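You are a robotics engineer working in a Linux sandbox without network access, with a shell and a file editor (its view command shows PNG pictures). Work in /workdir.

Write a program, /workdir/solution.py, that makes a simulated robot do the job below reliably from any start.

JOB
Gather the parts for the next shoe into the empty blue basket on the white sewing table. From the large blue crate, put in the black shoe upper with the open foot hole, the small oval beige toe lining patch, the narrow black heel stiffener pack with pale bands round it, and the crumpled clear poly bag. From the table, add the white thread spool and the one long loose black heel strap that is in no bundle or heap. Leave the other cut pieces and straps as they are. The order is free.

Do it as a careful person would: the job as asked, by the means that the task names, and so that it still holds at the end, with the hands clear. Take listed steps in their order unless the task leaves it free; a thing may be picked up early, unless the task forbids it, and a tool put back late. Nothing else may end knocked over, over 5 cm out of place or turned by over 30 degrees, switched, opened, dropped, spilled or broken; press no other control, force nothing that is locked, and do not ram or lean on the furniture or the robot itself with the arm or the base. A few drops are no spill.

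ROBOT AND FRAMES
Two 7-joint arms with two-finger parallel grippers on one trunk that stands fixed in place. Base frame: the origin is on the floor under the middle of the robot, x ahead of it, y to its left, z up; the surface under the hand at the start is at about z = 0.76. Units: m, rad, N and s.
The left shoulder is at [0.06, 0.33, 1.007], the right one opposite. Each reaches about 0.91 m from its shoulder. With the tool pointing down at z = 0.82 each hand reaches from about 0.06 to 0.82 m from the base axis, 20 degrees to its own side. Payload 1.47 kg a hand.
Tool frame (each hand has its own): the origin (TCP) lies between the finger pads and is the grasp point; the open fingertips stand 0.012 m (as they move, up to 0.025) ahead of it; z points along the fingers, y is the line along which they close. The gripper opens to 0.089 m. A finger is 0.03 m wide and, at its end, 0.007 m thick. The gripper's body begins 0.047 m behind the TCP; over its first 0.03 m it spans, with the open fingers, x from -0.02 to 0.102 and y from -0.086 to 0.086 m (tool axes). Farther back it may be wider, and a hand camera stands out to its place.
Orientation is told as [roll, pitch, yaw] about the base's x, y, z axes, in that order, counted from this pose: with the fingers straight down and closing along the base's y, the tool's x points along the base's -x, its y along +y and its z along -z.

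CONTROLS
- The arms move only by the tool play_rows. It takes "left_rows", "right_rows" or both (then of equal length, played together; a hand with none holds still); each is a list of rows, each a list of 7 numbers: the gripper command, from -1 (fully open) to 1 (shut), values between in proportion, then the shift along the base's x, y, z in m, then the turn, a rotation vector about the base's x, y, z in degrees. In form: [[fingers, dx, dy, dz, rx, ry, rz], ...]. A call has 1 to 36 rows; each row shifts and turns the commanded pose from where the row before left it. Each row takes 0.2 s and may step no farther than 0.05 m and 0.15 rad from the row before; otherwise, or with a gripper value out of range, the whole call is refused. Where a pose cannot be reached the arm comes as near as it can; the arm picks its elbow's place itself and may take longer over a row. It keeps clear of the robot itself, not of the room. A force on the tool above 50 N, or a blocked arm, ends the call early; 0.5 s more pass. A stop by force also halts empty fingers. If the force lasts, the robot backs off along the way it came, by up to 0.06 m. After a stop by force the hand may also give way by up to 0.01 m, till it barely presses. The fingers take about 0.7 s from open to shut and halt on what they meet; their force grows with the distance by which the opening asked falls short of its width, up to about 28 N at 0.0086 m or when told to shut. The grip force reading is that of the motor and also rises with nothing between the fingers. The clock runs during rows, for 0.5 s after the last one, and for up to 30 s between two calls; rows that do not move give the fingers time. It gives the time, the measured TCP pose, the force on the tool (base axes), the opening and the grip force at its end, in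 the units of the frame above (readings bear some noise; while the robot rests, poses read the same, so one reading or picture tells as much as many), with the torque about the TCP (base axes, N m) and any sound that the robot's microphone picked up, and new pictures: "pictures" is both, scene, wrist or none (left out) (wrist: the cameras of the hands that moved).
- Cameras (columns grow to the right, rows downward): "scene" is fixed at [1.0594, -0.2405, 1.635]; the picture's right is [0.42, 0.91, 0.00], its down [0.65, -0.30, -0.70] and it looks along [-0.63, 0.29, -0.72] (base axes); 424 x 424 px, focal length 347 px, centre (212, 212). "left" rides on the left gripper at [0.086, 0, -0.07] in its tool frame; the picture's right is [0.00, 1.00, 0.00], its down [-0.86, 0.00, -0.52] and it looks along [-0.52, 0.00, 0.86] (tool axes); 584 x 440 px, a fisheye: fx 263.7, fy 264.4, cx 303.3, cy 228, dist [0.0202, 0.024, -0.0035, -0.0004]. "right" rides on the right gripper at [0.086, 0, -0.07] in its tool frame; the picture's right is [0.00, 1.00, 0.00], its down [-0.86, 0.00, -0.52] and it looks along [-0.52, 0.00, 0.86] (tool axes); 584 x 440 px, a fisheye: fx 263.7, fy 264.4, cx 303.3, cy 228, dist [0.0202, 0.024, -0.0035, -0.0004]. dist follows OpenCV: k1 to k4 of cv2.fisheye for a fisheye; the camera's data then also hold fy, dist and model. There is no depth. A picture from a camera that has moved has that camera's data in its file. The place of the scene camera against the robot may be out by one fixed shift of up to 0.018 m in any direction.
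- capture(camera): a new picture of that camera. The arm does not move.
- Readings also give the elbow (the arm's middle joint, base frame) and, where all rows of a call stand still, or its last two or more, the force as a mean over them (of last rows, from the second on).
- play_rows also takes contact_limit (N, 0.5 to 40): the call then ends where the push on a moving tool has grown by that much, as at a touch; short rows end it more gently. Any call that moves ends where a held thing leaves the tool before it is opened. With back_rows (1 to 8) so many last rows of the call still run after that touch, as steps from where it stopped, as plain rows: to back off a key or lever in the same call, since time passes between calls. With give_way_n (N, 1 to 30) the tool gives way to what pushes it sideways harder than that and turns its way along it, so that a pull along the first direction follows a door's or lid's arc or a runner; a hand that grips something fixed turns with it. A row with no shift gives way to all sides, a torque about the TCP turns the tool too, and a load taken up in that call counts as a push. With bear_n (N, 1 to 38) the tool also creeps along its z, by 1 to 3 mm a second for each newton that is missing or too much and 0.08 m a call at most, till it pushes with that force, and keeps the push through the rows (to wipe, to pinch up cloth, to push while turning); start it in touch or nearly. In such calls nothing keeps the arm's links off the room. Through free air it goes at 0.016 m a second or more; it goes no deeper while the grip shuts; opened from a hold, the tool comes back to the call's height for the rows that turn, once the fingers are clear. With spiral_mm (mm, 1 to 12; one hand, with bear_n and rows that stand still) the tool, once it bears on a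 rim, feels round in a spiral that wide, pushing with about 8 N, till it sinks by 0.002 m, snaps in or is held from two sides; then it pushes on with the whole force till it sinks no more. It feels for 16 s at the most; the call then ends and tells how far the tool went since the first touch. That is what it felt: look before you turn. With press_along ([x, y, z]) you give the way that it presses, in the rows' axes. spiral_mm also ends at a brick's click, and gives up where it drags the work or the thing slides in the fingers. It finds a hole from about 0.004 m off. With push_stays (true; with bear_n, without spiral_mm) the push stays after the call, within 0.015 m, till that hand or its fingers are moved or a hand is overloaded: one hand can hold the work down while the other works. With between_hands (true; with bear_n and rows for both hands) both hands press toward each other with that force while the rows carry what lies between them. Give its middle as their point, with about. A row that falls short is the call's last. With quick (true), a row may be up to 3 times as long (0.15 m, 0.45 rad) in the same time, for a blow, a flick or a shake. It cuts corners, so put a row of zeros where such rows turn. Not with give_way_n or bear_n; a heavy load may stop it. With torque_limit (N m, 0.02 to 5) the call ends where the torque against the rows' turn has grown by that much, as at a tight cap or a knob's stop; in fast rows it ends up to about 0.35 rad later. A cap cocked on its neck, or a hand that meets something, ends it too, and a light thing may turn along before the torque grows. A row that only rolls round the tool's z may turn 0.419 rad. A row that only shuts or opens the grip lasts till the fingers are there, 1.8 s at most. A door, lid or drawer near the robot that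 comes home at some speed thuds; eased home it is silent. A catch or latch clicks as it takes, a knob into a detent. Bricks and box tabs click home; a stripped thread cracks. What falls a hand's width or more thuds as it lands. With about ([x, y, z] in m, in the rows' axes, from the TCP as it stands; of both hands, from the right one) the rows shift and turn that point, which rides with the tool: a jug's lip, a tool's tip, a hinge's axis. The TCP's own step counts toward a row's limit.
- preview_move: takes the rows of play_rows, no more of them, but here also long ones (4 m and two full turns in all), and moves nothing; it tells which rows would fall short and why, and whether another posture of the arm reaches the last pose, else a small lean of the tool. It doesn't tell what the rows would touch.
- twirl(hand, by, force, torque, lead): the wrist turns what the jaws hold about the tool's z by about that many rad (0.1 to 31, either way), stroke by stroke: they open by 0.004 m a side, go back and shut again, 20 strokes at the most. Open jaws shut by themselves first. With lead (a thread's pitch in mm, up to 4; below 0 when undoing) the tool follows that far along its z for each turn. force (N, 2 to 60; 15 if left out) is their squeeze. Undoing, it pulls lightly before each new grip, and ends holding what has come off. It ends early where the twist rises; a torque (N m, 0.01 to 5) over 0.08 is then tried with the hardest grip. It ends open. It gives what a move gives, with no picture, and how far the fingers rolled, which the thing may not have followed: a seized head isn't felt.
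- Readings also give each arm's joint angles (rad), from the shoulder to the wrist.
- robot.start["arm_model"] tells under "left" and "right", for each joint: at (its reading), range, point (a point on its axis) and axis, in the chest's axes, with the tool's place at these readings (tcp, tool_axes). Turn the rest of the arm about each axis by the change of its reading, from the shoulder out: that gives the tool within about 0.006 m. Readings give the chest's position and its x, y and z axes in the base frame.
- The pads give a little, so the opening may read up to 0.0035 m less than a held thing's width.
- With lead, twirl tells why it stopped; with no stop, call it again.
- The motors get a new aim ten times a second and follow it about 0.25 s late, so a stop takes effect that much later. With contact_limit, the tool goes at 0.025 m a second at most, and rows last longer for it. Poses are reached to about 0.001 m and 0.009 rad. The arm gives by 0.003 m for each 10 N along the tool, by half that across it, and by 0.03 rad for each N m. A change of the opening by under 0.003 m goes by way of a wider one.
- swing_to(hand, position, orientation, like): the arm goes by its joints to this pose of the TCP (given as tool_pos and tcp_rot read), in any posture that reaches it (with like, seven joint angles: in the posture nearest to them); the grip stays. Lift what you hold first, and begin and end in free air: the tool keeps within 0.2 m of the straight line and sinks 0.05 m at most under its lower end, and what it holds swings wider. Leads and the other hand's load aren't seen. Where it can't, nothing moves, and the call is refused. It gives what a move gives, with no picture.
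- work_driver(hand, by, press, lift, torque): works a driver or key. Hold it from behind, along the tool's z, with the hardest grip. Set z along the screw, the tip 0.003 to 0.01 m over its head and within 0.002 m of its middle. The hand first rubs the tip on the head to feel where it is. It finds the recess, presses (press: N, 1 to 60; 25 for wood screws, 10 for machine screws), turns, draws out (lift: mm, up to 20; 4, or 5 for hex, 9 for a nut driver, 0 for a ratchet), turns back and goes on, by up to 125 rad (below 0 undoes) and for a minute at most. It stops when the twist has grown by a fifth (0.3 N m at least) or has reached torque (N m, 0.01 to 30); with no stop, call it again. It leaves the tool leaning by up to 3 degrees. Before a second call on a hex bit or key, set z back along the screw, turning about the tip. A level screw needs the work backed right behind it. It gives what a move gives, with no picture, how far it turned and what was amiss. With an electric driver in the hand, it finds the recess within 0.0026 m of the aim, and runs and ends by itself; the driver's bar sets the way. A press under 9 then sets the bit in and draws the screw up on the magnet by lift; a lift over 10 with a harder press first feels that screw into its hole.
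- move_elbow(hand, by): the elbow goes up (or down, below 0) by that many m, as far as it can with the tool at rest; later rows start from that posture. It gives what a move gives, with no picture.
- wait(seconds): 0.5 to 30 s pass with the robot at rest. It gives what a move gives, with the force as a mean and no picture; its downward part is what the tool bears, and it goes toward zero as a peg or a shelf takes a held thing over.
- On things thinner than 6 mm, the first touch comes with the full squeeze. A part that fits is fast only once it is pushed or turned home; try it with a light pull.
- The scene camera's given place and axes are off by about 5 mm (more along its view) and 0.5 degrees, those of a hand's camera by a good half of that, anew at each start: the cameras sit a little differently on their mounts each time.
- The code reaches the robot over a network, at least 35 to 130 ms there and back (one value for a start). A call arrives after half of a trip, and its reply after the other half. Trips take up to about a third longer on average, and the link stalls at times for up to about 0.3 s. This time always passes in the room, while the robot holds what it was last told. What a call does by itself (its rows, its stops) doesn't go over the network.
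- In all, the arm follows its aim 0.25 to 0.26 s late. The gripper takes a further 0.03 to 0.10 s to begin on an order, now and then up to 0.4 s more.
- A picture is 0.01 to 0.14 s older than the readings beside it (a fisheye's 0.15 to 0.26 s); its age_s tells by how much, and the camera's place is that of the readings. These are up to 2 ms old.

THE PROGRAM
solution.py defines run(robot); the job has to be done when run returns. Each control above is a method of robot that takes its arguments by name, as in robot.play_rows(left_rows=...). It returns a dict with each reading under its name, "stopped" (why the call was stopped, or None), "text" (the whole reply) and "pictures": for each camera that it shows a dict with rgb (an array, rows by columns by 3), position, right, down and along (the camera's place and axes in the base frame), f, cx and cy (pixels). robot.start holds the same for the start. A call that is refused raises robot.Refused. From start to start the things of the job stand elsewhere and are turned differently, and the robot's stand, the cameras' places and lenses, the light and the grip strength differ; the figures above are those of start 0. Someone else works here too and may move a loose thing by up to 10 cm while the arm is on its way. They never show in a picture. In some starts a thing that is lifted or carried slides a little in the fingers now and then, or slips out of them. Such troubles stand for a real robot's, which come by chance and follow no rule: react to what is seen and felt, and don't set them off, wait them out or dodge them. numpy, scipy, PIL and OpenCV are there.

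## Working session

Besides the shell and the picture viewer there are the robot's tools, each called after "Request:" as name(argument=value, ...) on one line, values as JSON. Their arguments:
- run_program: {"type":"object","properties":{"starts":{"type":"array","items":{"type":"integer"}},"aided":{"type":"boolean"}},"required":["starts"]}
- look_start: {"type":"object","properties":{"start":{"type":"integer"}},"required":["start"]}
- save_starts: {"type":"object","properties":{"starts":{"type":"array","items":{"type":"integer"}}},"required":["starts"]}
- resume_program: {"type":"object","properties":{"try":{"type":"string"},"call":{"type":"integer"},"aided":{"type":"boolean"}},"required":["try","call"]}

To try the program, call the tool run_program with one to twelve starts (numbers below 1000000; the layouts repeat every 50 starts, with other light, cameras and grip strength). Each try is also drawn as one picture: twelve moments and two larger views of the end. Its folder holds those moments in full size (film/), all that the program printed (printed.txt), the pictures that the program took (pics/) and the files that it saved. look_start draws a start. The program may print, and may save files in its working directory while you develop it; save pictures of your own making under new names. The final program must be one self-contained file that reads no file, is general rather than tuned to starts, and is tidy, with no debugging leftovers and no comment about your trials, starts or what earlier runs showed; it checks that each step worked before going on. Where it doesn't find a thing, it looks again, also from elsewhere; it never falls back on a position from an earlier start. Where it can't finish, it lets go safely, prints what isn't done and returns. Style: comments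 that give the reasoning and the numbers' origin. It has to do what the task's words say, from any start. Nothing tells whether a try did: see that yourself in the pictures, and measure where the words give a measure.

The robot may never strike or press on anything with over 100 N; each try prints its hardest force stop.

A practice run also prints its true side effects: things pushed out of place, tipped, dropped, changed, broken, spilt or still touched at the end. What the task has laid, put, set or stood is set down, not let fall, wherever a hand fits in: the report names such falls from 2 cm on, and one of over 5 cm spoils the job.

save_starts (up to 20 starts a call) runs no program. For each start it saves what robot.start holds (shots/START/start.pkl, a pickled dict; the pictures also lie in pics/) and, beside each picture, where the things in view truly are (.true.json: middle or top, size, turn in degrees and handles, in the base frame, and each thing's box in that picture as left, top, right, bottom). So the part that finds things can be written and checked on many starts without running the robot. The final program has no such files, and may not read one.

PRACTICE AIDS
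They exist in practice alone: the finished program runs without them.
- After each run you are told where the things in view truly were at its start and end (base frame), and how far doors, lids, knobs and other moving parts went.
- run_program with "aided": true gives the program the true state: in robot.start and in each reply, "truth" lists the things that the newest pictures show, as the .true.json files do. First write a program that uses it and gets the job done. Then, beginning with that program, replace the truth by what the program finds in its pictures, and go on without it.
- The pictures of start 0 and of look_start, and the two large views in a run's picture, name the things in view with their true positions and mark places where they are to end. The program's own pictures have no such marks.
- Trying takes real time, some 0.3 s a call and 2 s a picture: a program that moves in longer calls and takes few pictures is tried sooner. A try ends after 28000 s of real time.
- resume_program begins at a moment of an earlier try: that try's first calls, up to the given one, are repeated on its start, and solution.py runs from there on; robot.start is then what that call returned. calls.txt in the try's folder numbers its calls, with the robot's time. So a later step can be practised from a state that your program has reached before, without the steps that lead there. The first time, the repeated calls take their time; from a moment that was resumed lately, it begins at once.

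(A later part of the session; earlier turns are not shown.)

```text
truly, parts that move: pre-tension knob turns from -60 (shut) to 60 (open) degrees: 0 at the start, 0 to 0 on the way, 0 at the end; presser lifter turns from 0 (shut) to 60 (open) degrees: -0 at the start, -0 to -0 on the way, -0 at the end; thread tension knob turns from -60 (shut) to 60 (open) degrees: 0 at the start, 0 to 0 on the way, 0 at the end; stitch length dial turns from -60 (shut) to 60 (open) degrees: 0 at the start, 0 to 0 on the way, 0 at the end; eye guard turns from 0 (shut) to 80 (open) degrees: 0 at the start, 0 to 0 on the way, 0 at the end
swing [ 0.338 -0.439  1.207] [-0.59 -0.47 -0.02  1.8   0.28  1.86  1.42] 0.000 -> [ 0.3379 -0.439   1.2065] [0.002, -0.279, 1.194] q [-0.543, -0.466, -0.047, 1.803, 0.262, 1.855, 1.429] None 5.2
swing [0.58 0.4  1.02] [-0.15  0.32  0.    1.46  0.03  1.54 -2.95] 0.000 -> [0.5798 0.3992 1.0211] [-0.002, 0.173, 0.347] q [-0.159, 0.311, 0.012, 1.463, 0.033, 1.536, -2.946] None 8.5
go [0.73 0.28 0.82] -> [0.7325 0.28   0.8214] [0.002, -0.345, 0.265] F [0.0, 1.3, 0.4] gap 0.0889 0.1 q [0.101, 0.658, -0.009, 1.658, -0.241, 0.513, -2.588]
go [0.62 0.41 0.8 ] -> [0.6195 0.4103 0.7993] [-0.005, 0.0, 1.293] F [-0.2, -0.1, -0.4] gap 0.0889 0.1 q [-0.014, 0.529, -0.143, 1.836, 0.105, 0.78, -2.061]
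go [0.71 0.2  0.82] -> [0.7092 0.2001 0.8198] [0.0, -0.004, -3.14] F [-0.2, 0.5, -0.4] gap 0.0889 0.0 q [0.461, 0.866, -0.408, 1.251, 0.347, 1.096, 0.023]
go [0.62 0.15 1.  ] -> [0.6184 0.1495 0.9997] [0.002, -0.003, 3.14] F [-0.1, 0.6, 0.1] gap 0.0889 0.0 q [0.689, 0.433, -0.494, 1.428, 0.208, 1.337, 0.183]
go [0.62 0.03 1.  ] -> [0.6186 0.0295 0.9996] [0.002, -0.003, 3.14] F [-0.2, -0.4, -0.8] gap 0.0889 0.0 q [0.742, 0.632, -0.408, 1.11, 0.241, 1.447, 0.372]
go [ 0.635 -0.019  0.89 ] -> [ 0.6337 -0.0182  0.8877] [-0.003, -0.007, 2.968] F [-0.3, 0.4, -0.8] gap 0.0889 0.1 q [0.757, 0.834, -0.37, 1.091, 0.283, 1.271, 0.243]
wall 60.440768241882324

start 60: the program ran to its end; ended at 28 s after 22 calls; force stops 0; side effects: none; picture: runs/007_start60/film.png
truly, at the start (base frame, m): shoe upper middle [0.536, 0.503, 0.674]; blue basket middle [0.457, -0.132, 0.813], turned 91.0 degrees; toe lining patch middle [0.648, 0.294, 0.719]; black heel stiffener pack middle [0.679, 0.297, 0.689], turned -90.0 degrees; empty poly bag middle [0.78, 0.38, 0.676]; white thread spool middle [0.702, 0.1, 0.786], turned -138.0 degrees; long loose heel strap middle [0.616, 0.046, 0.761]; eye guard middle [0.673, -0.313, 0.988], turned to 0.0 degrees (shut 0.0, open 80.0); needle bar middle [0.722, -0.312, 1.016], slid to 0.0 (shut 0.0, open 0.032); pre-tension knob middle [0.654, -0.377, 1.115], turned to 0.0 degrees (shut -60.0, open 60.0); thread tension knob middle [0.651, -0.378, 1.062], turned to 0.0 degrees (shut -60.0, open 60.0); presser bar middle [0.738, -0.304, 0.994], slid to -0.0 (shut 0.0, open 0.013); pink-lined heel strap middle [0.732, -0.019, 0.778]; pink-lined heel strap middle [0.732, -0.001, 0.773]; pink-lined heel strap middle [0.735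, -0.003, 0.776]; presser roller middle [0.722, -0.306, 0.944], turned to 0.0 degrees (shut 0.0, open 360.0)
truly, at the end (base frame, m): shoe upper middle [0.536, 0.503, 0.674]; blue basket middle [0.457, -0.132, 0.813], turned 91.0 degrees; toe lining patch middle [0.648, 0.294, 0.719]; black heel stiffener pack middle [0.679, 0.297, 0.689], turned -90.0 degrees; empty poly bag middle [0.78, 0.38, 0.676]; white thread spool middle [0.702, 0.1, 0.786], turned -138.0 degrees; long loose heel strap middle [0.616, 0.046, 0.761]; strap snippet middle [0.739, 0.027, 0.761]; strap snippet middle [0.679, 0.011, 0.761]; pink-lined heel strap middle [0.735, -0.003, 0.776]; pink-lined heel strap middle [0.732, -0.001, 0.773]; banded heel strap middle [0.733, -0.001, 0.767]; pink-lined heel strap middle [0.732, -0.005, 0.77]; strap snippet middle [0.805, 0.12, 0.761]; pink-lined heel strap middle [0.734, -0.003, 0.764]; pink-lined heel strap middle [0.729, -0.003, 0.762]
truly, parts that move: eye guard turns from 0 (shut) to 80 (open) degrees: 0 at the start, 0 to 0 on the way, 0 at the end; needle bar slides from 0 (shut) to 32 (open) mm: 0 at the start, 0 to 0 on the way, 0 at the end; pre-tension knob turns from -60 (shut) to 60 (open) degrees: 0 at the start, 0 to 0 on the way, 0 at the end; thread tension knob turns from -60 (shut) to 60 (open) degrees: 0 at the start, 0 to 0 on the way, 0 at the end; presser bar slides from 0 (shut) to 13 (open) mm: -0 at the start, -0 to -0 on the way, -0 at the end; presser roller turns from 0 (shut) to 360 (open) degrees: 0 at the start, 0 to 0 on the way, 0 at the end; presser lifter turns from 0 (shut) to 60 (open) degrees: -0 at the start, -0 to -0 on the way, -0 at the end; speed dial turns from -60 (shut) to 60 (open) degrees: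 -60 at the start, -60 to -60 on the way, -60 at the end
swing [ 0.344 -0.369  1.208] [-0.36 -0.57 -0.03  1.89  0.29  1.79  1.7 ] 0.000 -> [ 0.3439 -0.3696  1.208 ] [-0.002, -0.297, 1.129] q [-0.377, -0.574, -0.021, 1.895, 0.293, 1.794, 1.689] None 5.6
swing [0.58 0.4  1.02] [-0.15  0.31  0.    1.46  0.03  1.54 -2.95] 0.000 -> [0.5801 0.4001 1.02  ] [0.0, 0.178, 0.353] q [-0.164, 0.319, 0.016, 1.452, 0.03, 1.545, -2.941] None 8.1
go [0.68 0.38 0.82] -> [0.6803 0.3807 0.8166] [-0.003, -0.347, 0.267] F [-0.3, 1.2, 0.1] gap 0.0888 0.0 q [-0.07, 0.511, -0.007, 1.932, -0.162, 0.361, -2.81]
go [0.57 0.51 0.8 ] -> [0.5701 0.5114 0.7987] [0.0, 0.0, 1.295] F [0.1, -0.2, 0.1] gap 0.0888 0.0 q [-0.154, 0.469, -0.201, 1.939, 0.134, 0.745, -2.279]
go [0.66 0.3  0.82] -> [0.6588 0.2999 0.8202] [-0.002, 0.0, -3.137] F [0.7, 0.4, 0.6] gap 0.0888 0.0 q [0.426, 0.649, -0.461, 1.641, 0.34, 0.934, -0.154]
go [0.62 0.15 1.  ] -> [0.6183 0.1509 0.9989] [-0.002, 0.0, -3.14] F [0.3, -0.7, -1.4] gap 0.0888 0.1 q [0.66, 0.421, -0.45, 1.438, 0.182, 1.325, 0.201]
go [0.62 0.03 1.  ] -> [0.622  0.0292 0.9985] [-0.002, 0.0, -3.14] F [0.6, 0.0, 0.0] gap 0.0888 0.0 q [0.745, 0.646, -0.421, 1.093, 0.248, 1.45, 0.372]
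go [0.702 0.1   0.89 ] -> [0.7023 0.1019 0.8883] [-0.002, 0.0, 2.967] F [1.0, 0.0, 0.0] gap 0.0888 0.0 q [0.529, 0.881, -0.354, 1.002, 0.279, 1.3, 0.047]
wall 59.97455358505249

start 113: the program ran to its end; ended at 25 s after 22 calls; force stops 0; side effects: none; picture: runs/007_start113/film.png
truly, at the start (base frame, m): shoe upper middle [0.536, 0.503, 0.674]; blue basket middle [0.374, -0.238, 0.813], turned 177.0 degrees; toe lining patch middle [0.648, 0.294, 0.719]; black heel stiffener pack middle [0.679, 0.297, 0.689], turned -90.0 degrees; empty poly bag middle [0.78, 0.38, 0.676]; white thread spool middle [0.572, 0.042, 0.789], turned 138.0 degrees; long loose heel strap middle [0.616, 0.046, 0.761]; eye guard middle [0.673, -0.313, 0.988], turned to 0.0 degrees (shut 0.0, open 80.0); pre-tension knob middle [0.654, -0.377, 1.115], turned to 0.0 degrees (shut -60.0, open 60.0); needle bar middle [0.722, -0.312, 1.016], slid to 0.0 (shut 0.0, open 0.032); thread tension knob middle [0.651, -0.378, 1.062], turned to 0.0 degrees (shut -60.0, open 60.0); presser bar middle [0.738, -0.304, 0.994], slid to -0.0 (shut 0.0, open 0.013); presser roller middle [0.722, -0.306, 0.944], turned to 0.0 degrees (shut 0.0, open 360.0); presser lifter middle [0.633, -0.408, 1.034], turned to -0.0 degrees (shut 0.0, open 60.0); pink-lined heel strap middle [0.732, -0.019, 0.778]; banded heel strap middle [0.72, -0.093, 0.773]
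truly, at the end (base frame, m): shoe upper middle [0.536, 0.503, 0.674]; blue basket middle [0.374, -0.238, 0.813], turned 177.0 degrees; toe lining patch middle [0.648, 0.294, 0.719]; black heel stiffener pack middle [0.679, 0.297, 0.689], turned -90.0 degrees; empty poly bag middle [0.78, 0.38, 0.676]; white thread spool middle [0.572, 0.042, 0.789], turned 138.0 degrees; long loose heel strap middle [0.616, 0.046, 0.761]; strap snippet middle [0.656, -0.014, 0.761]; strap snippet middle [0.679, 0.011, 0.761]; strap snippet middle [0.616, -0.075, 0.761]; strap snippet middle [0.646, -0.078, 0.761]; pink-lined heel strap middle [0.732, -0.001, 0.773]; pink-lined heel strap middle [0.735, -0.003, 0.776]; pink-lined heel strap middle [0.732, -0.005, 0.77]; pink-lined heel strap middle [0.732, -0.019, 0.778]; banded heel strap middle [0.733, -0.001, 0.767]
truly, parts that move: eye guard turns from 0 (shut) to 80 (open) degrees: 0 at the start, 0 to 0 on the way, 0 at the end; pre-tension knob turns from -60 (shut) to 60 (open) degrees: 0 at the start, 0 to 0 on the way, 0 at the end; needle bar slides from 0 (shut) to 32 (open) mm: 0 at the start, 0 to 0 on the way, 0 at the end; thread tension knob turns from -60 (shut) to 60 (open) degrees: 0 at the start, 0 to 0 on the way, 0 at the end; presser bar slides from 0 (shut) to 13 (open) mm: -0 at the start, -0 to -0 on the way, -0 at the end; presser roller turns from 0 (shut) to 360 (open) degrees: 0 at the start, 0 to 0 on the way, 0 at the end; presser lifter turns from 0 (shut) to 60 (open) degrees: -0 at the start, -0 to -0 on the way, -0 at the end; stitch length dial turns from -60 (shut) to 60 (open) degrees: 0 at the start, 0 to 0 on the way, 0 at the end
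swing [ 0.322 -0.469  1.204] [-0.68 -0.42 -0.02  1.76  0.24  1.91  1.17] 0.000 -> [ 0.3222 -0.4692  1.2041] [-0.002, -0.255, 1.349] q [-0.649, -0.422, -0.031, 1.761, 0.229, 1.908, 1.18] None 4.9
swing [0.58 0.4  1.02] [-0.15  0.32  0.    1.46  0.03  1.54 -2.95] 0.000 -> [0.5798 0.4004 1.0194] [0.002, 0.173, 0.345] q [-0.161, 0.312, 0.014, 1.464, 0.03, 1.534, -2.946] None 7.6
go [0.68 0.38 0.82] -> [0.6797 0.3788 0.8197] [0.001, -0.349, 0.262] F [-0.6, -0.6, 0.3] gap 0.0887 0.1 q [-0.061, 0.504, -0.014, 1.936, -0.168, 0.365, -2.803]
go [0.57 0.51 0.8 ] -> [0.5694 0.5099 0.7989] [-0.004, -0.002, 1.293] F [0.3, 0.2, 0.1] gap 0.0887 0.0 q [-0.155, 0.463, -0.197, 1.95, 0.131, 0.738, -2.278]
go [0.66 0.3  0.82] -> [0.659  0.3017 0.8184] [-0.002, -0.004, -3.135] F [0.1, 1.0, -1.1] gap 0.0887 0.1 q [0.419, 0.654, -0.457, 1.637, 0.339, 0.935, -0.154]
go [0.62 0.15 1.  ] -> [0.6196 0.1517 1.001 ] [-0.002, 0.0, -3.136] F [-0.1, 0.3, -1.2] gap 0.0887 0.1 q [0.653, 0.424, -0.447, 1.426, 0.182, 1.333, 0.202]
go [0.62 0.03 1.  ] -> [0.6203 0.0317 1.0009] [-0.002, 0.0, -3.136] F [-0.5, -0.1, 0.7] gap 0.0887 0.0 q [0.738, 0.634, -0.408, 1.103, 0.237, 1.45, 0.377]
go [0.572 0.042 0.89 ] -> [0.5709 0.0447 0.8915] [0.004, 0.0, 2.969] F [-0.9, 0.1, 0.1] gap 0.0887 0.1 q [0.812, 0.478, -0.367, 1.655, 0.195, 1.044, 0.211]
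wall 56.749958753585815

start 65: the program ran to its end; ended at 27 s after 22 calls; force stops 0; side effects: none; picture: runs/007_start65/film.png
truly, at the start (base frame, m): shoe upper middle [0.536, 0.404, 0.674]; blue basket middle [0.382, -0.377, 0.813], turned 74.0 degrees; toe lining patch middle [0.648, 0.194, 0.719]; black heel stiffener pack middle [0.679, 0.197, 0.689], turned -90.0 degrees; empty poly bag middle [0.78, 0.28, 0.676]; white thread spool middle [0.579, -0.051, 0.789], turned 23.0 degrees; long loose heel strap middle [0.616, -0.054, 0.761]; eye guard middle [0.674, -0.412, 0.988], turned to 0.0 degrees (shut 0.0, open 80.0); pre-tension knob middle [0.654, -0.477, 1.115], turned to 0.0 degrees (shut -60.0, open 60.0)
truly, at the end (base frame, m): shoe upper middle [0.536, 0.404, 0.674]; blue basket middle [0.382, -0.377, 0.813], turned 74.0 degrees; toe lining patch middle [0.648, 0.194, 0.719]; black heel stiffener pack middle [0.679, 0.197, 0.689], turned -90.0 degrees; empty poly bag middle [0.78, 0.28, 0.676]; white thread spool middle [0.579, -0.051, 0.789], turned 23.0 degrees; long loose heel strap middle [0.616, -0.054, 0.761]; strap snippet middle [0.656, -0.114, 0.761]; strap snippet middle [0.679, -0.089, 0.761]; strap snippet middle [0.616, -0.174, 0.761]; pink-lined heel strap middle [0.732, -0.101, 0.773]; strap snippet middle [0.646, -0.178, 0.761]; pink-lined heel strap middle [0.735, -0.103, 0.776]; pink-lined heel strap middle [0.732, -0.104, 0.77]; pink-lined heel strap middle [0.732, -0.119, 0.778]; banded heel strap middle [0.733, -0.101, 0.767]
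truly, parts that move: eye guard turns from 0 (shut) to 80 (open) degrees: 0 at the start, 0 to 0 on the way, 0 at the end; pre-tension knob turns from -60 (shut) to 60 (open) degrees: 0 at the start, 0 to 0 on the way, 0 at the end; stitch length dial turns from -60 (shut) to 60 (open) degrees: 0 at the start, 0 to 0 on the way, 0 at the end; presser lifter turns from 0 (shut) to 60 (open) degrees: -0 at the start, -0 to -0 on the way, -0 at the end; green sew key slides from 0 (shut) to 2 (open) mm: -0 at the start, -0 to -0 on the way, -0 at the end; counter reset key slides from 0 (shut) to 2 (open) mm: -0 at the start, -0 to -0 on the way, -0 at the end; thread tension knob turns from -60 (shut) to 60 (open) degrees: 0 at the start, 0 to 0 on the way, 0 at the end; yellow lamp key slides from 0 (shut) to 2 (open) mm: -0 at the start, -0 to -0 on the way, -0 at the end
swing [ 0.324 -0.609  1.204] [-0.95 -0.08 -0.    1.42  0.21  1.96  0.92] 0.000 -> [ 0.3243 -0.6094  1.2045] [0.0, -0.26, 1.331] q [-0.78, -0.075, -0.161, 1.421, 0.201, 1.957, 0.932] None 4.7
swing [0.58 0.4  1.02] [-0.15  0.31  0.    1.46  0.03  1.54 -2.95] 0.000 -> [0.5803 0.4007 1.0201] [0.002, 0.173, 0.351] q [-0.168, 0.316, 0.021, 1.459, 0.026, 1.538, -2.941] None 7.2
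go [0.68 0.28 0.82] -> [0.679  0.2816 0.8199] [0.0, -0.349, 0.26] F [0.3, 0.0, -0.5] gap 0.089 0.0 q [0.098, 0.506, -0.007, 1.918, -0.297, 0.403, -2.534]
go [0.57 0.41 0.8 ] -> [0.5697 0.4101 0.8001] [-0.005, 0.0, 1.286] F [-0.7, 0.2, 0.4] gap 0.089 0.1 q [-0.021, 0.391, -0.14, 2.054, 0.084, 0.698, -2.07]
go [0.66 0.2  0.82] -> [0.6598 0.2006 0.8181] [0.001, -0.002, -3.14] F [0.2, 0.5, -0.5] gap 0.089 0.0 q [0.51, 0.682, -0.379, 1.566, 0.293, 0.953, 0.037]
go [0.62 0.15 1.  ] -> [0.6205 0.1502 0.9977] [0.0, 0.0, 3.14] F [-0.5, 0.0, -1.6] gap 0.089 0.0 q [0.614, 0.422, -0.394, 1.429, 0.164, 1.323, 0.209]
go [0.62 0.03 1.  ] -> [0.6205 0.0295 0.9988] [-0.002, 0.0, 3.142] F [0.4, -0.4, 0.1] gap 0.089 0.1 q [0.717, 0.632, -0.37, 1.103, 0.215, 1.443, 0.386]
go [ 0.579 -0.051  0.89 ] -> [ 0.5783 -0.0506  0.8906] [0.002, -0.002, 2.969] F [0.4, 0.8, 0.4] gap 0.089 0.1 q [0.829, 0.688, -0.288, 1.314, 0.199, 1.169, 0.354]
wall 59.39871668815613

start 71: the program ran to its end; ended at 30 s after 22 calls; force stops 0; side effects: none; picture: runs/007_start71/film.png
truly, at the start (base frame, m): shoe upper middle [0.586, 0.503, 0.674]; blue basket middle [0.436, -0.234, 0.813], turned -73.0 degrees; toe lining patch middle [0.698, 0.294, 0.719]; black heel stiffener pack middle [0.729, 0.297, 0.689], turned -90.0 degrees; empty poly bag middle [0.83, 0.38, 0.676]; white thread spool middle [0.776, 0.139, 0.786], turned 136.0 degrees; long loose heel strap middle [0.666, 0.046, 0.761]
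truly, at the end (base frame, m): shoe upper middle [0.586, 0.503, 0.674]; blue basket middle [0.436, -0.234, 0.813], turned -73.0 degrees; toe lining patch middle [0.698, 0.294, 0.719]; black heel stiffener pack middle [0.729, 0.297, 0.689], turned -90.0 degrees; empty poly bag middle [0.83, 0.38, 0.676]; white thread spool middle [0.776, 0.139, 0.786], turned 136.0 degrees; long loose heel strap middle [0.666, 0.046, 0.761]; strap snippet middle [0.855, 0.12, 0.761]; pink-lined heel strap middle [0.785, -0.003, 0.776]; rubber band middle [0.823, 0.004, 0.77]; pink-lined heel strap middle [0.782, -0.001, 0.773]; strap snippet middle [0.729, 0.011, 0.761]; banded heel strap middle [0.783, -0.001, 0.767]; pink-lined heel strap middle [0.782, -0.005, 0.77]; pink-lined heel strap middle [0.784, -0.003, 0.764]; pink-lined heel strap middle [0.779, -0.003, 0.762]
truly, parts that move: stitch length dial turns from -60 (shut) to 60 (open) degrees: 0 at the start, 0 to 0 on the way, 0 at the end; pre-tension knob turns from -60 (shut) to 60 (open) degrees: 0 at the start, 0 to 0 on the way, 0 at the end; presser lifter turns from 0 (shut) to 60 (open) degrees: -0 at the start, -0 to -0 on the way, -0 at the end; thread tension knob turns from -60 (shut) to 60 (open) degrees: 0 at the start, 0 to 0 on the way, 0 at the end; green sew key slides from 0 (shut) to 2 (open) mm: -0 at the start, -0 to -0 on the way, -0 at the end; counter reset key slides from 0 (shut) to 2 (open) mm: -0 at the start, -0 to -0 on the way, -0 at the end; speed dial turns from -60 (shut) to 60 (open) degrees: -60 at the start, -60 to -60 on the way, -60 at the end; yellow lamp key slides from 0 (shut) to 2 (open) mm: -0 at the start, -0 to -0 on the way, -0 at the end
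swing [ 0.339 -0.47   1.207] [-0.67 -0.41 -0.02  1.75  0.28  1.87  1.35] 0.000 -> [ 0.3391 -0.4697  1.2067] [-0.002, -0.286, 1.18] q [-0.646, -0.408, -0.037, 1.756, 0.272, 1.864, 1.353] None 5.0
swing [0.58 0.4  1.02] [-0.15  0.32  0.    1.46  0.03  1.54 -2.95] 0.000 -> [0.5808 0.4004 1.0203] [0.0, 0.175, 0.349] q [-0.161, 0.318, 0.012, 1.454, 0.03, 1.541, -2.944] None 7.3
go [0.73 0.38 0.82] -> [0.7313 0.3796 0.8215] [-0.003, -0.349, 0.262] F [-0.9, 0.0, 1.1] gap 0.0887 0.1 q [-0.066, 0.646, 0.002, 1.689, -0.141, 0.468, -2.829]
go [0.62 0.51 0.8 ] -> [0.6191 0.5096 0.8005] [0.0, 0.002, 1.288] F [-0.5, 1.0, -0.2] gap 0.0887 0.0 q [-0.152, 0.599, -0.187, 1.719, 0.143, 0.838, -2.255]
go [0.71 0.3  0.82] -> [0.7088 0.2987 0.8191] [0.0, -0.003, 3.142] F [-0.7, 0.1, 0.3] gap 0.0887 0.1 q [0.363, 0.831, -0.461, 1.337, 0.384, 1.066, -0.155]
go [0.62 0.15 1.  ] -> [0.619  0.1497 0.9995] [0.0, -0.003, 3.14] F [0.4, -0.3, -0.2] gap 0.0887 0.0 q [0.709, 0.44, -0.522, 1.424, 0.22, 1.34, 0.176]
go [0.62 0.03 1.  ] -> [0.6189 0.0304 1.0006] [0.0, -0.003, 3.14] F [0.3, -0.1, 0.4] gap 0.0887 0.0 q [0.754, 0.637, -0.435, 1.105, 0.255, 1.454, 0.365]
go [0.776 0.139 0.89 ] -> [0.7748 0.14   0.8888] [0.002, 0.222, 2.969] F [0.6, 1.1, 0.3] gap 0.0887 0.1 q [0.475, 0.934, -0.401, 0.988, 0.349, 1.054, -0.054]
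wall 63.81767272949219

start 122: the program ran to its end; ended at 28 s after 22 calls; force stops 0; side effects: none; picture: runs/007_start122/film.png
truly, at the start (base frame, m): shoe upper middle [0.586, 0.504, 0.674]; blue basket middle [0.401, 0.002, 0.813], turned -2.0 degrees; toe lining patch middle [0.698, 0.294, 0.719]; black heel stiffener pack middle [0.729, 0.297, 0.689], turned -90.0 degrees; empty poly bag middle [0.83, 0.38, 0.676]; white thread spool middle [0.628, 0.03, 0.788], turned 119.0 degrees; long loose heel strap middle [0.666, 0.049, 0.761]
truly, at the end (base frame, m): shoe upper middle [0.586, 0.504, 0.674]; blue basket middle [0.401, 0.002, 0.813], turned -2.0 degrees; toe lining patch middle [0.698, 0.294, 0.719]; black heel stiffener pack middle [0.729, 0.297, 0.689], turned -90.0 degrees; empty poly bag middle [0.83, 0.38, 0.676]; white thread spool middle [0.628, 0.03, 0.788], turned 119.0 degrees; long loose heel strap middle [0.666, 0.049, 0.761]; strap snippet middle [0.706, -0.014, 0.761]; strap snippet middle [0.729, 0.011, 0.761]; strap snippet middle [0.666, -0.074, 0.761]; strap snippet middle [0.696, -0.078, 0.761]; pink-lined heel strap middle [0.782, -0.001, 0.773]; pink-lined heel strap middle [0.785, -0.003, 0.776]; pink-lined heel strap middle [0.782, -0.019, 0.778]; pink-lined heel strap middle [0.782, -0.004, 0.77]; banded heel strap middle [0.783, -0.001, 0.767]
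truly, parts that move: pre-tension knob turns from -60 (shut) to 60 (open) degrees: 0 at the start, 0 to 0 on the way, 0 at the end; thread tension knob turns from -60 (shut) to 60 (open) degrees: 0 at the start, 0 to 0 on the way, 0 at the end; presser lifter turns from 0 (shut) to 60 (open) degrees: -0 at the start, -0 to -0 on the way, -0 at the end
swing [ 0.326 -0.298  1.215] [-0.16 -0.64 -0.04  1.93  0.34  1.82  1.72] 0.000 -> [ 0.3256 -0.2982  1.2146] [0.0, -0.361, 1.327] q [-0.166, -0.642, -0.04, 1.934, 0.347, 1.817, 1.709] None 5.5
swing [0.58 0.4  1.02] [-0.15  0.32  0.    1.46  0.03  1.54 -2.95] 0.000 -> [0.58   0.4    1.0193] [0.0, 0.175, 0.347] q [-0.161, 0.314, 0.014, 1.463, 0.031, 1.536, -2.944] None 7.6
go [0.73 0.38 0.82] -> [0.7293 0.3786 0.8191] [-0.004, -0.344, 0.267] F [-0.2, -0.4, 0.0] gap 0.0889 0.1 q [-0.063, 0.644, -0.002, 1.696, -0.141, 0.468, -2.824]
go [0.62 0.51 0.8 ] -> [0.6188 0.5082 0.7993] [-0.003, 0.0, 1.292] F [-0.3, -0.1, 0.3] gap 0.0889 0.0 q [-0.143, 0.595, -0.194, 1.73, 0.15, 0.827, -2.255]
go [0.71 0.3  0.82] -> [0.7088 0.2991 0.8201] [0.0, -0.002, 3.14] F [0.3, 0.0, 1.4] gap 0.0889 0.1 q [0.368, 0.827, -0.469, 1.342, 0.391, 1.065, -0.162]
go [0.62 0.15 1.  ] -> [0.62   0.1504 0.9984] [0.002, -0.002, 3.138] F [0.9, -0.5, 0.3] gap 0.0889 0.1 q [0.724, 0.443, -0.545, 1.428, 0.232, 1.335, 0.166]
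go [0.62 0.03 1.  ] -> [0.6196 0.0312 0.9993] [0.002, -0.002, 3.138] F [-0.3, -0.5, 0.0] gap 0.0889 0.2 q [0.768, 0.637, -0.457, 1.114, 0.269, 1.447, 0.354]
go [0.628 0.03  0.89 ] -> [0.6261 0.0291 0.8891] [0.003, 0.004, 2.97] F [-0.8, 0.8, -0.1] gap 0.0889 0.1 q [0.757, 0.693, -0.391, 1.333, 0.271, 1.164, 0.169]
wall 64.00823712348938

start 158: the program ran to its end; ended at 32 s after 22 calls; force stops 0; side effects: none; picture: runs/007_start158/film.png
truly, at the start (base frame, m): shoe upper middle [0.536, 0.553, 0.674]; blue basket middle [0.363, 0.086, 0.813], turned -12.0 degrees; toe lining patch middle [0.648, 0.344, 0.719]; black heel stiffener pack middle [0.679, 0.347, 0.689], turned -90.0 degrees; empty poly bag middle [0.78, 0.43, 0.676]; white thread spool middle [0.693, 0.126, 0.786], turned -3.0 degrees; long loose heel strap middle [0.616, 0.096, 0.761]; eye guard middle [0.673, -0.263, 0.988], turned to 0.0 degrees (shut 0.0, open 80.0); pre-tension knob middle [0.654, -0.327, 1.115], turned to 0.0 degrees (shut -60.0, open 60.0); thread tension knob middle [0.651, -0.328, 1.062], turned to 0.0 degrees (shut -60.0, open 60.0); needle bar middle [0.722, -0.262, 1.016], slid to 0.0 (shut 0.0, open 0.032); presser bar middle [0.738, -0.254, 0.994], slid to -0.0 (shut 0.0, open 0.013); presser lifter middle [0.633, -0.358, 1.034], turned to -0.0 degrees (shut 0.0, open 60.0); presser roller middle [0.722, -0.256, 0.944], turned to 0.0 degrees (shut 0.0, open 360.0); banded heel strap middle [0.72, -0.043, 0.773]; pink-lined heel strap middle [0.732, 0.031, 0.778]
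truly, at the end (base frame, m): shoe upper middle [0.536, 0.553, 0.674]; blue basket middle [0.363, 0.086, 0.813], turned -12.0 degrees; toe lining patch middle [0.648, 0.344, 0.719]; black heel stiffener pack middle [0.679, 0.347, 0.689], turned -90.0 degrees; empty poly bag middle [0.78, 0.43, 0.676]; white thread spool middle [0.693, 0.126, 0.786], turned -3.0 degrees; long loose heel strap middle [0.616, 0.096, 0.761]; strap snippet middle [0.679, 0.061, 0.761]; pink-lined heel strap middle [0.735, 0.047, 0.776]; strap snippet middle [0.739, 0.077, 0.761]; pink-lined heel strap middle [0.732, 0.049, 0.773]; pink-lined heel strap middle [0.732, 0.045, 0.77]; banded heel strap middle [0.733, 0.049, 0.767]; pink-lined heel strap middle [0.734, 0.047, 0.764]; pink-lined heel strap middle [0.732, 0.031, 0.778]; banded heel strap middle [0.743, 0.035, 0.776]
truly, parts that move: eye guard turns from 0 (shut) to 80 (open) degrees: 0 at the start, 0 to 0 on the way, 0 at the end; pre-tension knob turns from -60 (shut) to 60 (open) degrees: 0 at the start, 0 to 0 on the way, 0 at the end; thread tension knob turns from -60 (shut) to 60 (open) degrees: 0 at the start, 0 to 0 on the way, 0 at the end; needle bar slides from 0 (shut) to 32 (open) mm: 0 at the start, 0 to 0 on the way, 0 at the end; presser bar slides from 0 (shut) to 13 (open) mm: -0 at the start, -0 to -0 on the way, -0 at the end; presser lifter turns from 0 (shut) to 60 (open) degrees: -0 at the start, -0 to -0 on the way, -0 at the end; presser roller turns from 0 (shut) to 360 (open) degrees: 0 at the start, 0 to 0 on the way, 0 at the end; stitch length dial turns from -60 (shut) to 60 (open) degrees: 0 at the start, 0 to 0 on the way, 0 at the end
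swing [ 0.314 -0.293  1.223] [-0.22 -0.63 -0.05  1.91  0.43  1.89  1.57] 0.000 -> [ 0.3135 -0.2934  1.2237] [0.0, -0.441, 1.442] q [-0.241, -0.635, -0.042, 1.913, 0.436, 1.899, 1.562] None 5.4
swing [0.58 0.4  1.02] [-0.15  0.32  0.    1.46  0.03  1.54 -2.95] 0.000 -> [0.5803 0.4001 1.0199] [0.002, 0.176, 0.351] q [-0.164, 0.316, 0.017, 1.457, 0.03, 1.539, -2.941] None 12.6
go [0.68 0.43 0.82] -> [0.6798 0.428  0.8228] [-0.004, -0.346, 0.263] F [0.5, -0.6, 1.5] gap 0.0887 0.0 q [-0.213, 0.513, 0.059, 1.909, -0.161, 0.377, -2.904]
go [0.57 0.56 0.8 ] -> [0.5691 0.5595 0.8009] [-0.003, 0.0, 1.293] F [0.2, 0.5, -0.2] gap 0.0887 0.1 q [-0.318, 0.506, -0.119, 1.866, 0.087, 0.773, -2.332]
go [0.66 0.35 0.82] -> [0.66   0.3499 0.8202] [0.0, 0.0, -3.141] F [-0.1, 0.2, 0.3] gap 0.0887 0.0 q [0.288, 0.635, -0.394, 1.639, 0.29, 0.925, -0.211]
go [0.62 0.15 1.  ] -> [0.619  0.1497 0.9997] [-0.002, 0.002, 3.142] F [0.4, -0.4, -0.9] gap 0.0887 0.1 q [0.585, 0.41, -0.351, 1.433, 0.14, 1.321, 0.225]
go [0.62 0.03 1.  ] -> [0.6189 0.0291 0.9992] [-0.002, 0.002, 3.14] F [0.8, -0.1, -0.4] gap 0.0887 0.2 q [0.696, 0.62, -0.326, 1.114, 0.187, 1.436, 0.4]
go [0.693 0.126 0.89 ] -> [0.692  0.1254 0.8891] [0.0, -0.005, 2.967] F [0.0, 0.9, 0.7] gap 0.0887 0.0 q [0.487, 0.785, -0.286, 1.15, 0.213, 1.237, 0.035]
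wall 68.93579602241516

start 78: the program ran to its end; ended at 29 s after 22 calls; force stops 0; side effects: none; picture: runs/007_start78/film.png
truly, at the start (base frame, m): shoe upper middle [0.536, 0.453, 0.674]; blue basket middle [0.359, -0.213, 0.813], turned -176.0 degrees; toe lining patch middle [0.648, 0.244, 0.719]; black heel stiffener pack middle [0.679, 0.247, 0.689], turned -90.0 degrees; empty poly bag middle [0.78, 0.33, 0.676]; white thread spool middle [0.588, -0.038, 0.786], turned 90.0 degrees; long loose heel strap middle [0.616, -0.004, 0.761]; eye guard middle [0.673, -0.363, 0.988], turned to 0.0 degrees (shut 0.0, open 80.0); pre-tension knob middle [0.654, -0.427, 1.115], turned to 0.0 degrees (shut -60.0, open 60.0); thread tension knob middle [0.651, -0.428, 1.062], turned to 0.0 degrees (shut -60.0, open 60.0); needle bar middle [0.722, -0.362, 1.016], slid to 0.0 (shut 0.0, open 0.032)
truly, at the end (base frame, m): shoe upper middle [0.536, 0.453, 0.674]; blue basket middle [0.359, -0.213, 0.813], turned -176.0 degrees; toe lining patch middle [0.648, 0.244, 0.719]; black heel stiffener pack middle [0.679, 0.247, 0.689], turned -90.0 degrees; empty poly bag middle [0.78, 0.33, 0.676]; white thread spool middle [0.588, -0.038, 0.786], turned 90.0 degrees; long loose heel strap middle [0.616, -0.004, 0.761]; strap snippet middle [0.656, -0.064, 0.761]; strap snippet middle [0.616, -0.125, 0.761]; strap snippet middle [0.679, -0.039, 0.761]; strap snippet middle [0.646, -0.128, 0.761]; pink-lined heel strap middle [0.732, -0.051, 0.773]; pink-lined heel strap middle [0.732, -0.069, 0.778]; pink-lined heel strap middle [0.735, -0.053, 0.776]; pink-lined heel strap middle [0.732, -0.055, 0.77]; banded heel strap middle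 [0.733, -0.051, 0.767]
truly, parts that move: eye guard turns from 0 (shut) to 80 (open) degrees: 0 at the start, 0 to 0 on the way, 0 at the end; pre-tension knob turns from -60 (shut) to 60 (open) degrees: 0 at the start, 0 to 0 on the way, 0 at the end; thread tension knob turns from -60 (shut) to 60 (open) degrees: 0 at the start, 0 to 0 on the way, 0 at the end; needle bar slides from 0 (shut) to 32 (open) mm: 0 at the start, 0 to 0 on the way, 0 at the end; presser lifter turns from 0 (shut) to 60 (open) degrees: -0 at the start, -0 to -0 on the way, -0 at the end; stitch length dial turns from -60 (shut) to 60 (open) degrees: 0 at the start, 0 to 0 on the way, 0 at the end; green sew key slides from 0 (shut) to 2 (open) mm: -0 at the start, -0 to -0 on the way, -0 at the end; counter reset key slides from 0 (shut) to 2 (open) mm: -0 at the start, -0 to -0 on the way, -0 at the end
swing [ 0.318 -0.444  1.204] [-0.61 -0.47 -0.02  1.8   0.23  1.92  1.19] 0.000 -> [ 0.3177 -0.4437  1.2041] [-0.002, -0.257, 1.395] q [-0.576, -0.473, -0.04, 1.801, 0.229, 1.915, 1.203] None 5.0
swing [0.58 0.4  1.02] [-0.15  0.32  0.    1.46  0.03  1.54 -2.95] 0.000 -> [0.5799 0.3988 1.0196] [0.0, 0.173, 0.351] q [-0.157, 0.312, 0.01, 1.463, 0.031, 1.536, -2.941] None 8.1
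go [0.68 0.33 0.82] -> [0.6801 0.3288 0.8209] [-0.002, -0.347, 0.258] F [0.0, 0.5, -0.6] gap 0.0888 0.1 q [0.023, 0.499, -0.012, 1.932, -0.227, 0.384, -2.674]
go [0.57 0.46 0.8 ] -> [0.5705 0.4588 0.8003] [-0.002, -0.002, 1.298] F [0.0, -0.2, 1.2] gap 0.0888 0.1 q [-0.113, 0.419, -0.141, 2.009, 0.087, 0.717, -2.152]
go [0.66 0.25 0.82] -> [0.6594 0.2498 0.8204] [0.002, 0.0, -3.139] F [0.8, 0.3, -0.4] gap 0.0888 0.1 q [0.471, 0.654, -0.421, 1.614, 0.316, 0.937, -0.058]
go [0.62 0.15 1.  ] -> [0.6201 0.1484 0.9989] [-0.002, -0.002, 3.142] F [-0.2, -0.7, -1.0] gap 0.0888 0.1 q [0.637, 0.426, -0.421, 1.422, 0.175, 1.332, 0.208]
go [0.62 0.03 1.  ] -> [0.619  0.0295 1.0004] [0.0, -0.002, 3.142] F [0.0, 0.5, 0.3] gap 0.0888 0.1 q [0.731, 0.628, -0.391, 1.108, 0.229, 1.447, 0.38]
go [ 0.588 -0.038  0.89 ] -> [ 0.5876 -0.0382  0.8884] [0.0, 0.003, 2.967] F [0.5, 0.7, 0.0] gap 0.0888 0.1 q [0.824, 0.689, -0.312, 1.321, 0.213, 1.161, 0.319]
wall 59.01355981826782

start 162: the program ran to its end; ended at 35 s after 22 calls; force stops 0; side effects: none; picture: runs/007_start162/film.png
truly, at the start (base frame, m): shoe upper middle [0.536, 0.504, 0.674]; blue basket middle [0.359, -0.067, 0.813], turned -103.0 degrees; toe lining patch middle [0.648, 0.294, 0.719]; black heel stiffener pack middle [0.679, 0.297, 0.689], turned -90.0 degrees; empty poly bag middle [0.78, 0.38, 0.676]; white thread spool middle [0.724, 0.093, 0.786], turned 176.0 degrees; long loose heel strap middle [0.616, 0.046, 0.761]
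truly, at the end (base frame, m): shoe upper middle [0.536, 0.504, 0.674]; blue basket middle [0.359, -0.067, 0.813], turned -103.0 degrees; toe lining patch middle [0.648, 0.294, 0.719]; black heel stiffener pack middle [0.679, 0.297, 0.689], turned -90.0 degrees; empty poly bag middle [0.78, 0.38, 0.676]; white thread spool middle [0.724, 0.093, 0.786], turned 176.0 degrees; long loose heel strap middle [0.616, 0.046, 0.761]; pink-lined heel strap middle [0.735, -0.003, 0.776]; pink-lined heel strap middle [0.732, -0.001, 0.773]; strap snippet middle [0.805, 0.12, 0.761]; rubber band middle [0.773, 0.004, 0.77]; banded heel strap middle [0.733, -0.001, 0.767]; pink-lined heel strap middle [0.732, -0.004, 0.77]; pink-lined heel strap middle [0.734, -0.003, 0.764]; banded heel strap middle [0.743, -0.015, 0.776]; pink-lined heel strap middle [0.729, -0.002, 0.762]
truly, parts that move: thread tension knob turns from -60 (shut) to 60 (open) degrees: 0 at the start, 0 to 0 on the way, 0 at the end; presser lifter turns from 0 (shut) to 60 (open) degrees: -0 at the start, -0 to -0 on the way, -0 at the end; eye guard turns from 0 (shut) to 80 (open) degrees: 0 at the start, 0 to 0 on the way, 0 at the end; stitch length dial turns from -60 (shut) to 60 (open) degrees: 0 at the start, 0 to 0 on the way, 0 at the end; needle bar slides from 0 (shut) to 32 (open) mm: 0 at the start, 0 to 0 on the way, 0 at the end
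swing [ 0.318 -0.301  1.204] [-0.08 -0.65 -0.04  1.94  0.24  1.82  1.7 ] 0.000 -> [ 0.3178 -0.3007  1.2038] [0.0, -0.258, 1.395] q [-0.106, -0.649, -0.024, 1.943, 0.251, 1.826, 1.688] None 5.3
swing [0.58 0.4  1.02] [-0.15  0.31  0.    1.46  0.03  1.54 -2.95] 0.000 -> [0.5801 0.3994 1.0197] [0.0, 0.176, 0.351] q [-0.202, 0.316, 0.066, 1.459, 0.016, 1.539, -2.932] None 12.6
go [0.68 0.38 0.82] -> [0.6806 0.3811 0.8215] [-0.002, -0.349, 0.264] F [0.2, 0.4, -0.6] gap 0.0888 0.0 q [-0.063, 0.503, -0.016, 1.932, -0.154, 0.368, -2.819]
go [0.57 0.51 0.8 ] -> [0.5722 0.5095 0.7994] [-0.002, -0.001, 1.292] F [-0.7, -0.4, -0.4] gap 0.0888 0.2 q [-0.178, 0.468, -0.171, 1.936, 0.113, 0.745, -2.265]
go [0.66 0.3  0.82] -> [0.6602 0.2991 0.8181] [0.0, 0.002, 3.142] F [-0.4, 0.4, -0.9] gap 0.0888 0.0 q [0.424, 0.654, -0.459, 1.637, 0.344, 0.929, -0.161]
go [0.62 0.15 1.  ] -> [0.6185 0.1504 0.9981] [-0.002, 0.004, -3.142] F [0.7, 0.3, -0.4] gap 0.0888 0.0 q [0.661, 0.419, -0.452, 1.443, 0.183, 1.319, 0.199]
go [0.62 0.03 1.  ] -> [0.6194 0.0347 1.0001] [0.001, 0.002, 3.142] F [0.3, 0.4, -0.6] gap 0.0888 0.1 q [0.749, 0.62, -0.422, 1.133, 0.243, 1.435, 0.363]
go [0.724 0.093 0.89 ] -> [0.7237 0.0925 0.8919] [0.0, 0.065, 2.967] F [0.6, 0.2, -0.4] gap 0.0888 0.0 q [0.518, 0.929, -0.349, 0.925, 0.283, 1.264, 0.059]
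wall 68.18025279045105
```

```bash
cd /workdir; ls runs; grep -h wall runs/*/printed.txt | tail -12; ls runs/007*/ runs/007*/pics
```

```text
003_start0
004_start0
005_start0
006_start0
007_start104
007_start113
007_start122
007_start155
007_start158
007_start162
007_start52
007_start53
007_start60
007_start65
007_start71
007_start78
wall 68.30617928504944
wall 56.749958753585815
wall 64.00823712348938
wall 60.440768241882324
wall 68.93579602241516
wall 68.18025279045105
wall 62.15740418434143
wall 64.50295567512512
wall 59.97455358505249
wall 59.39871668815613
wall 63.81767272949219
wall 59.01355981826782
runs/007_start104/:
calls.txt
film
film.png
pics
printed.txt
solution.py
truth.json

runs/007_start104/pics:
000_left.json
000_left.png
000_right.json
000_right.png
000_scene.json
000_scene.png
006_left.json
006_left.png
010_left.json
010_left.png
013_left.json
013_left.png
017_left.json
017_left.png
022_left.json
022_left.png
024_right.json
024_right.png
027_left.json
027_left.png

runs/007_start113/:
calls.txt
film
film.png
pics
printed.txt
solution.py
truth.json

runs/007_start113/pics:
000_left.json
000_left.png
000_right.json
000_right.png
000_scene.json
000_scene.png
005_left.json
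005_left.png
008_left.json
008_left.png
012_left.json
012_left.png
015_left.json
015_left.png
020_left.json
020_left.png
022_right.json
022_right.png
025_left.json
025_left.png

runs/007_start122/:
calls.txt
film
film.png
pics
printed.txt
solution.py
truth.json

runs/007_start122/pics:
000_left.json
000_left.png
000_right.json
000_right.png
000_scene.json
000_scene.png
005_left.json
005_left.png
009_left.json
009_left.png
012_left.json
012_left.png
016_left.json
016_left.png
021_left.json
021_left.png
023_right.json
023_right.png
026_left.json
026_left.png

runs/007_start155/:
calls.txt
film
film.png
pics
printed.txt
solution.py
truth.json

runs/007_start155/pics:
000_left.json
000_left.png
000_right.json
000_right.png
000_scene.json
000_scene.png
005_left.json
005_left.png
009_left.json
009_left.png
012_left.json
012_left.png
016_left.json
016_left.png
021_left.json
021_left.png
023_right.json
023_right.png
026_left.json
026_left.png

runs/007_start158/:
calls.txt
film
film.png
pics
printed.txt
solution.py
truth.json

runs/007_start158/pics:
000_left.json
000_left.png
000_right.json
000_right.png
000_scene.json
000_scene.png
006_left.json
006_left.png
009_left.json
009_left.png
013_left.json
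013_left.png
017_left.json
017_left.png
021_left.json
021_left.png
024_right.json
024_right.png
027_left.json
027_left.png

runs/007_start162/:
calls.txt
film
film.png
pics
printed.txt
solution.py
truth.json

runs/007_start162/pics:
000_left.json
000_left.png
000_right.json
000_right.png
000_scene.json
000_scene.png
006_left.json
006_left.png
009_left.json
009_left.png
013_left.json
013_left.png
016_left.json
016_left.png
022_left.json
022_left.png
024_right.json
024_right.png
027_left.json
027_left.png

runs/007_start52/:
calls.txt
film
film.png
pics
printed.txt
solution.py
truth.json

runs/007_start52/pics:
000_left.json
000_left.png
000_right.json
000_right.png
000_scene.json
000_scene.png
005_left.json
005_left.png
009_left.json
009_left.png
012_left.json
012_left.png
016_left.json
016_left.png
021_left.json
021_left.png
023_right.json
023_right.png
026_left.json
026_left.png

runs/007_start53/:
calls.txt
film
film.png
pics
printed.txt
solution.py
truth.json

runs/007_start53/pics:
000_left.json
000_left.png
000_right.json
000_right.png
000_scene.json
000_scene.png
005_left.json
005_left.png
009_left.json
009_left.png
012_left.json
012_left.png
016_left.json
016_left.png
021_left.json
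021_left.png
023_right.json
023_right.png
026_left.json
026_left.png

runs/007_start60/:
calls.txt
film
film.png
pics
printed.txt
solution.py
truth.json

runs/007_start60/pics:
000_left.json
000_left.png
000_right.json
000_right.png
000_scene.json
000_scene.png
005_left.json
005_left.png
009_left.json
009_left.png
012_left.json
012_left.png
016_left.json
016_left.png
020_left.json
020_left.png
023_right.json
023_right.png
026_left.json
026_left.png

runs/007_start65/:
calls.txt
film
film.png
pics
printed.txt
solution.py
truth.json

runs/007_start65/pics:
000_left.json
000_left.png
000_right.json
000_right.png
000_scene.json
000_scene.png
005_left.json
005_left.png
008_left.json
008_left.png
012_left.json
012_left.png
016_left.json
016_left.png
020_left.json
020_left.png
022_right.json
022_right.png
026_left.json
026_left.png

runs/007_start71/:
calls.txt
film
film.png
pics
printed.txt
solution.py
truth.json

runs/007_start71/pics:
000_left.json
000_left.png
000_right.json
000_right.png
000_scene.json
000_scene.png
005_left.json
005_left.png
009_left.json
009_left.png
012_left.json
012_left.png
016_left.json
016_left.png
021_left.json
021_left.png
023_right.json
023_right.png
027_left.json
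027_left.png

runs/007_start78/:
calls.txt
film
film.png
pics
printed.txt
solution.py
truth.json

runs/007_start78/pics:
000_left.json
000_left.png
000_right.json
000_right.png
000_scene.json
000_scene.png
005_left.json
005_left.png
009_left.json
009_left.png
012_left.json
012_left.png
016_left.json
016_left.png
021_left.json
021_left.png
023_right.json
023_right.png
026_left.json
026_left.png
```

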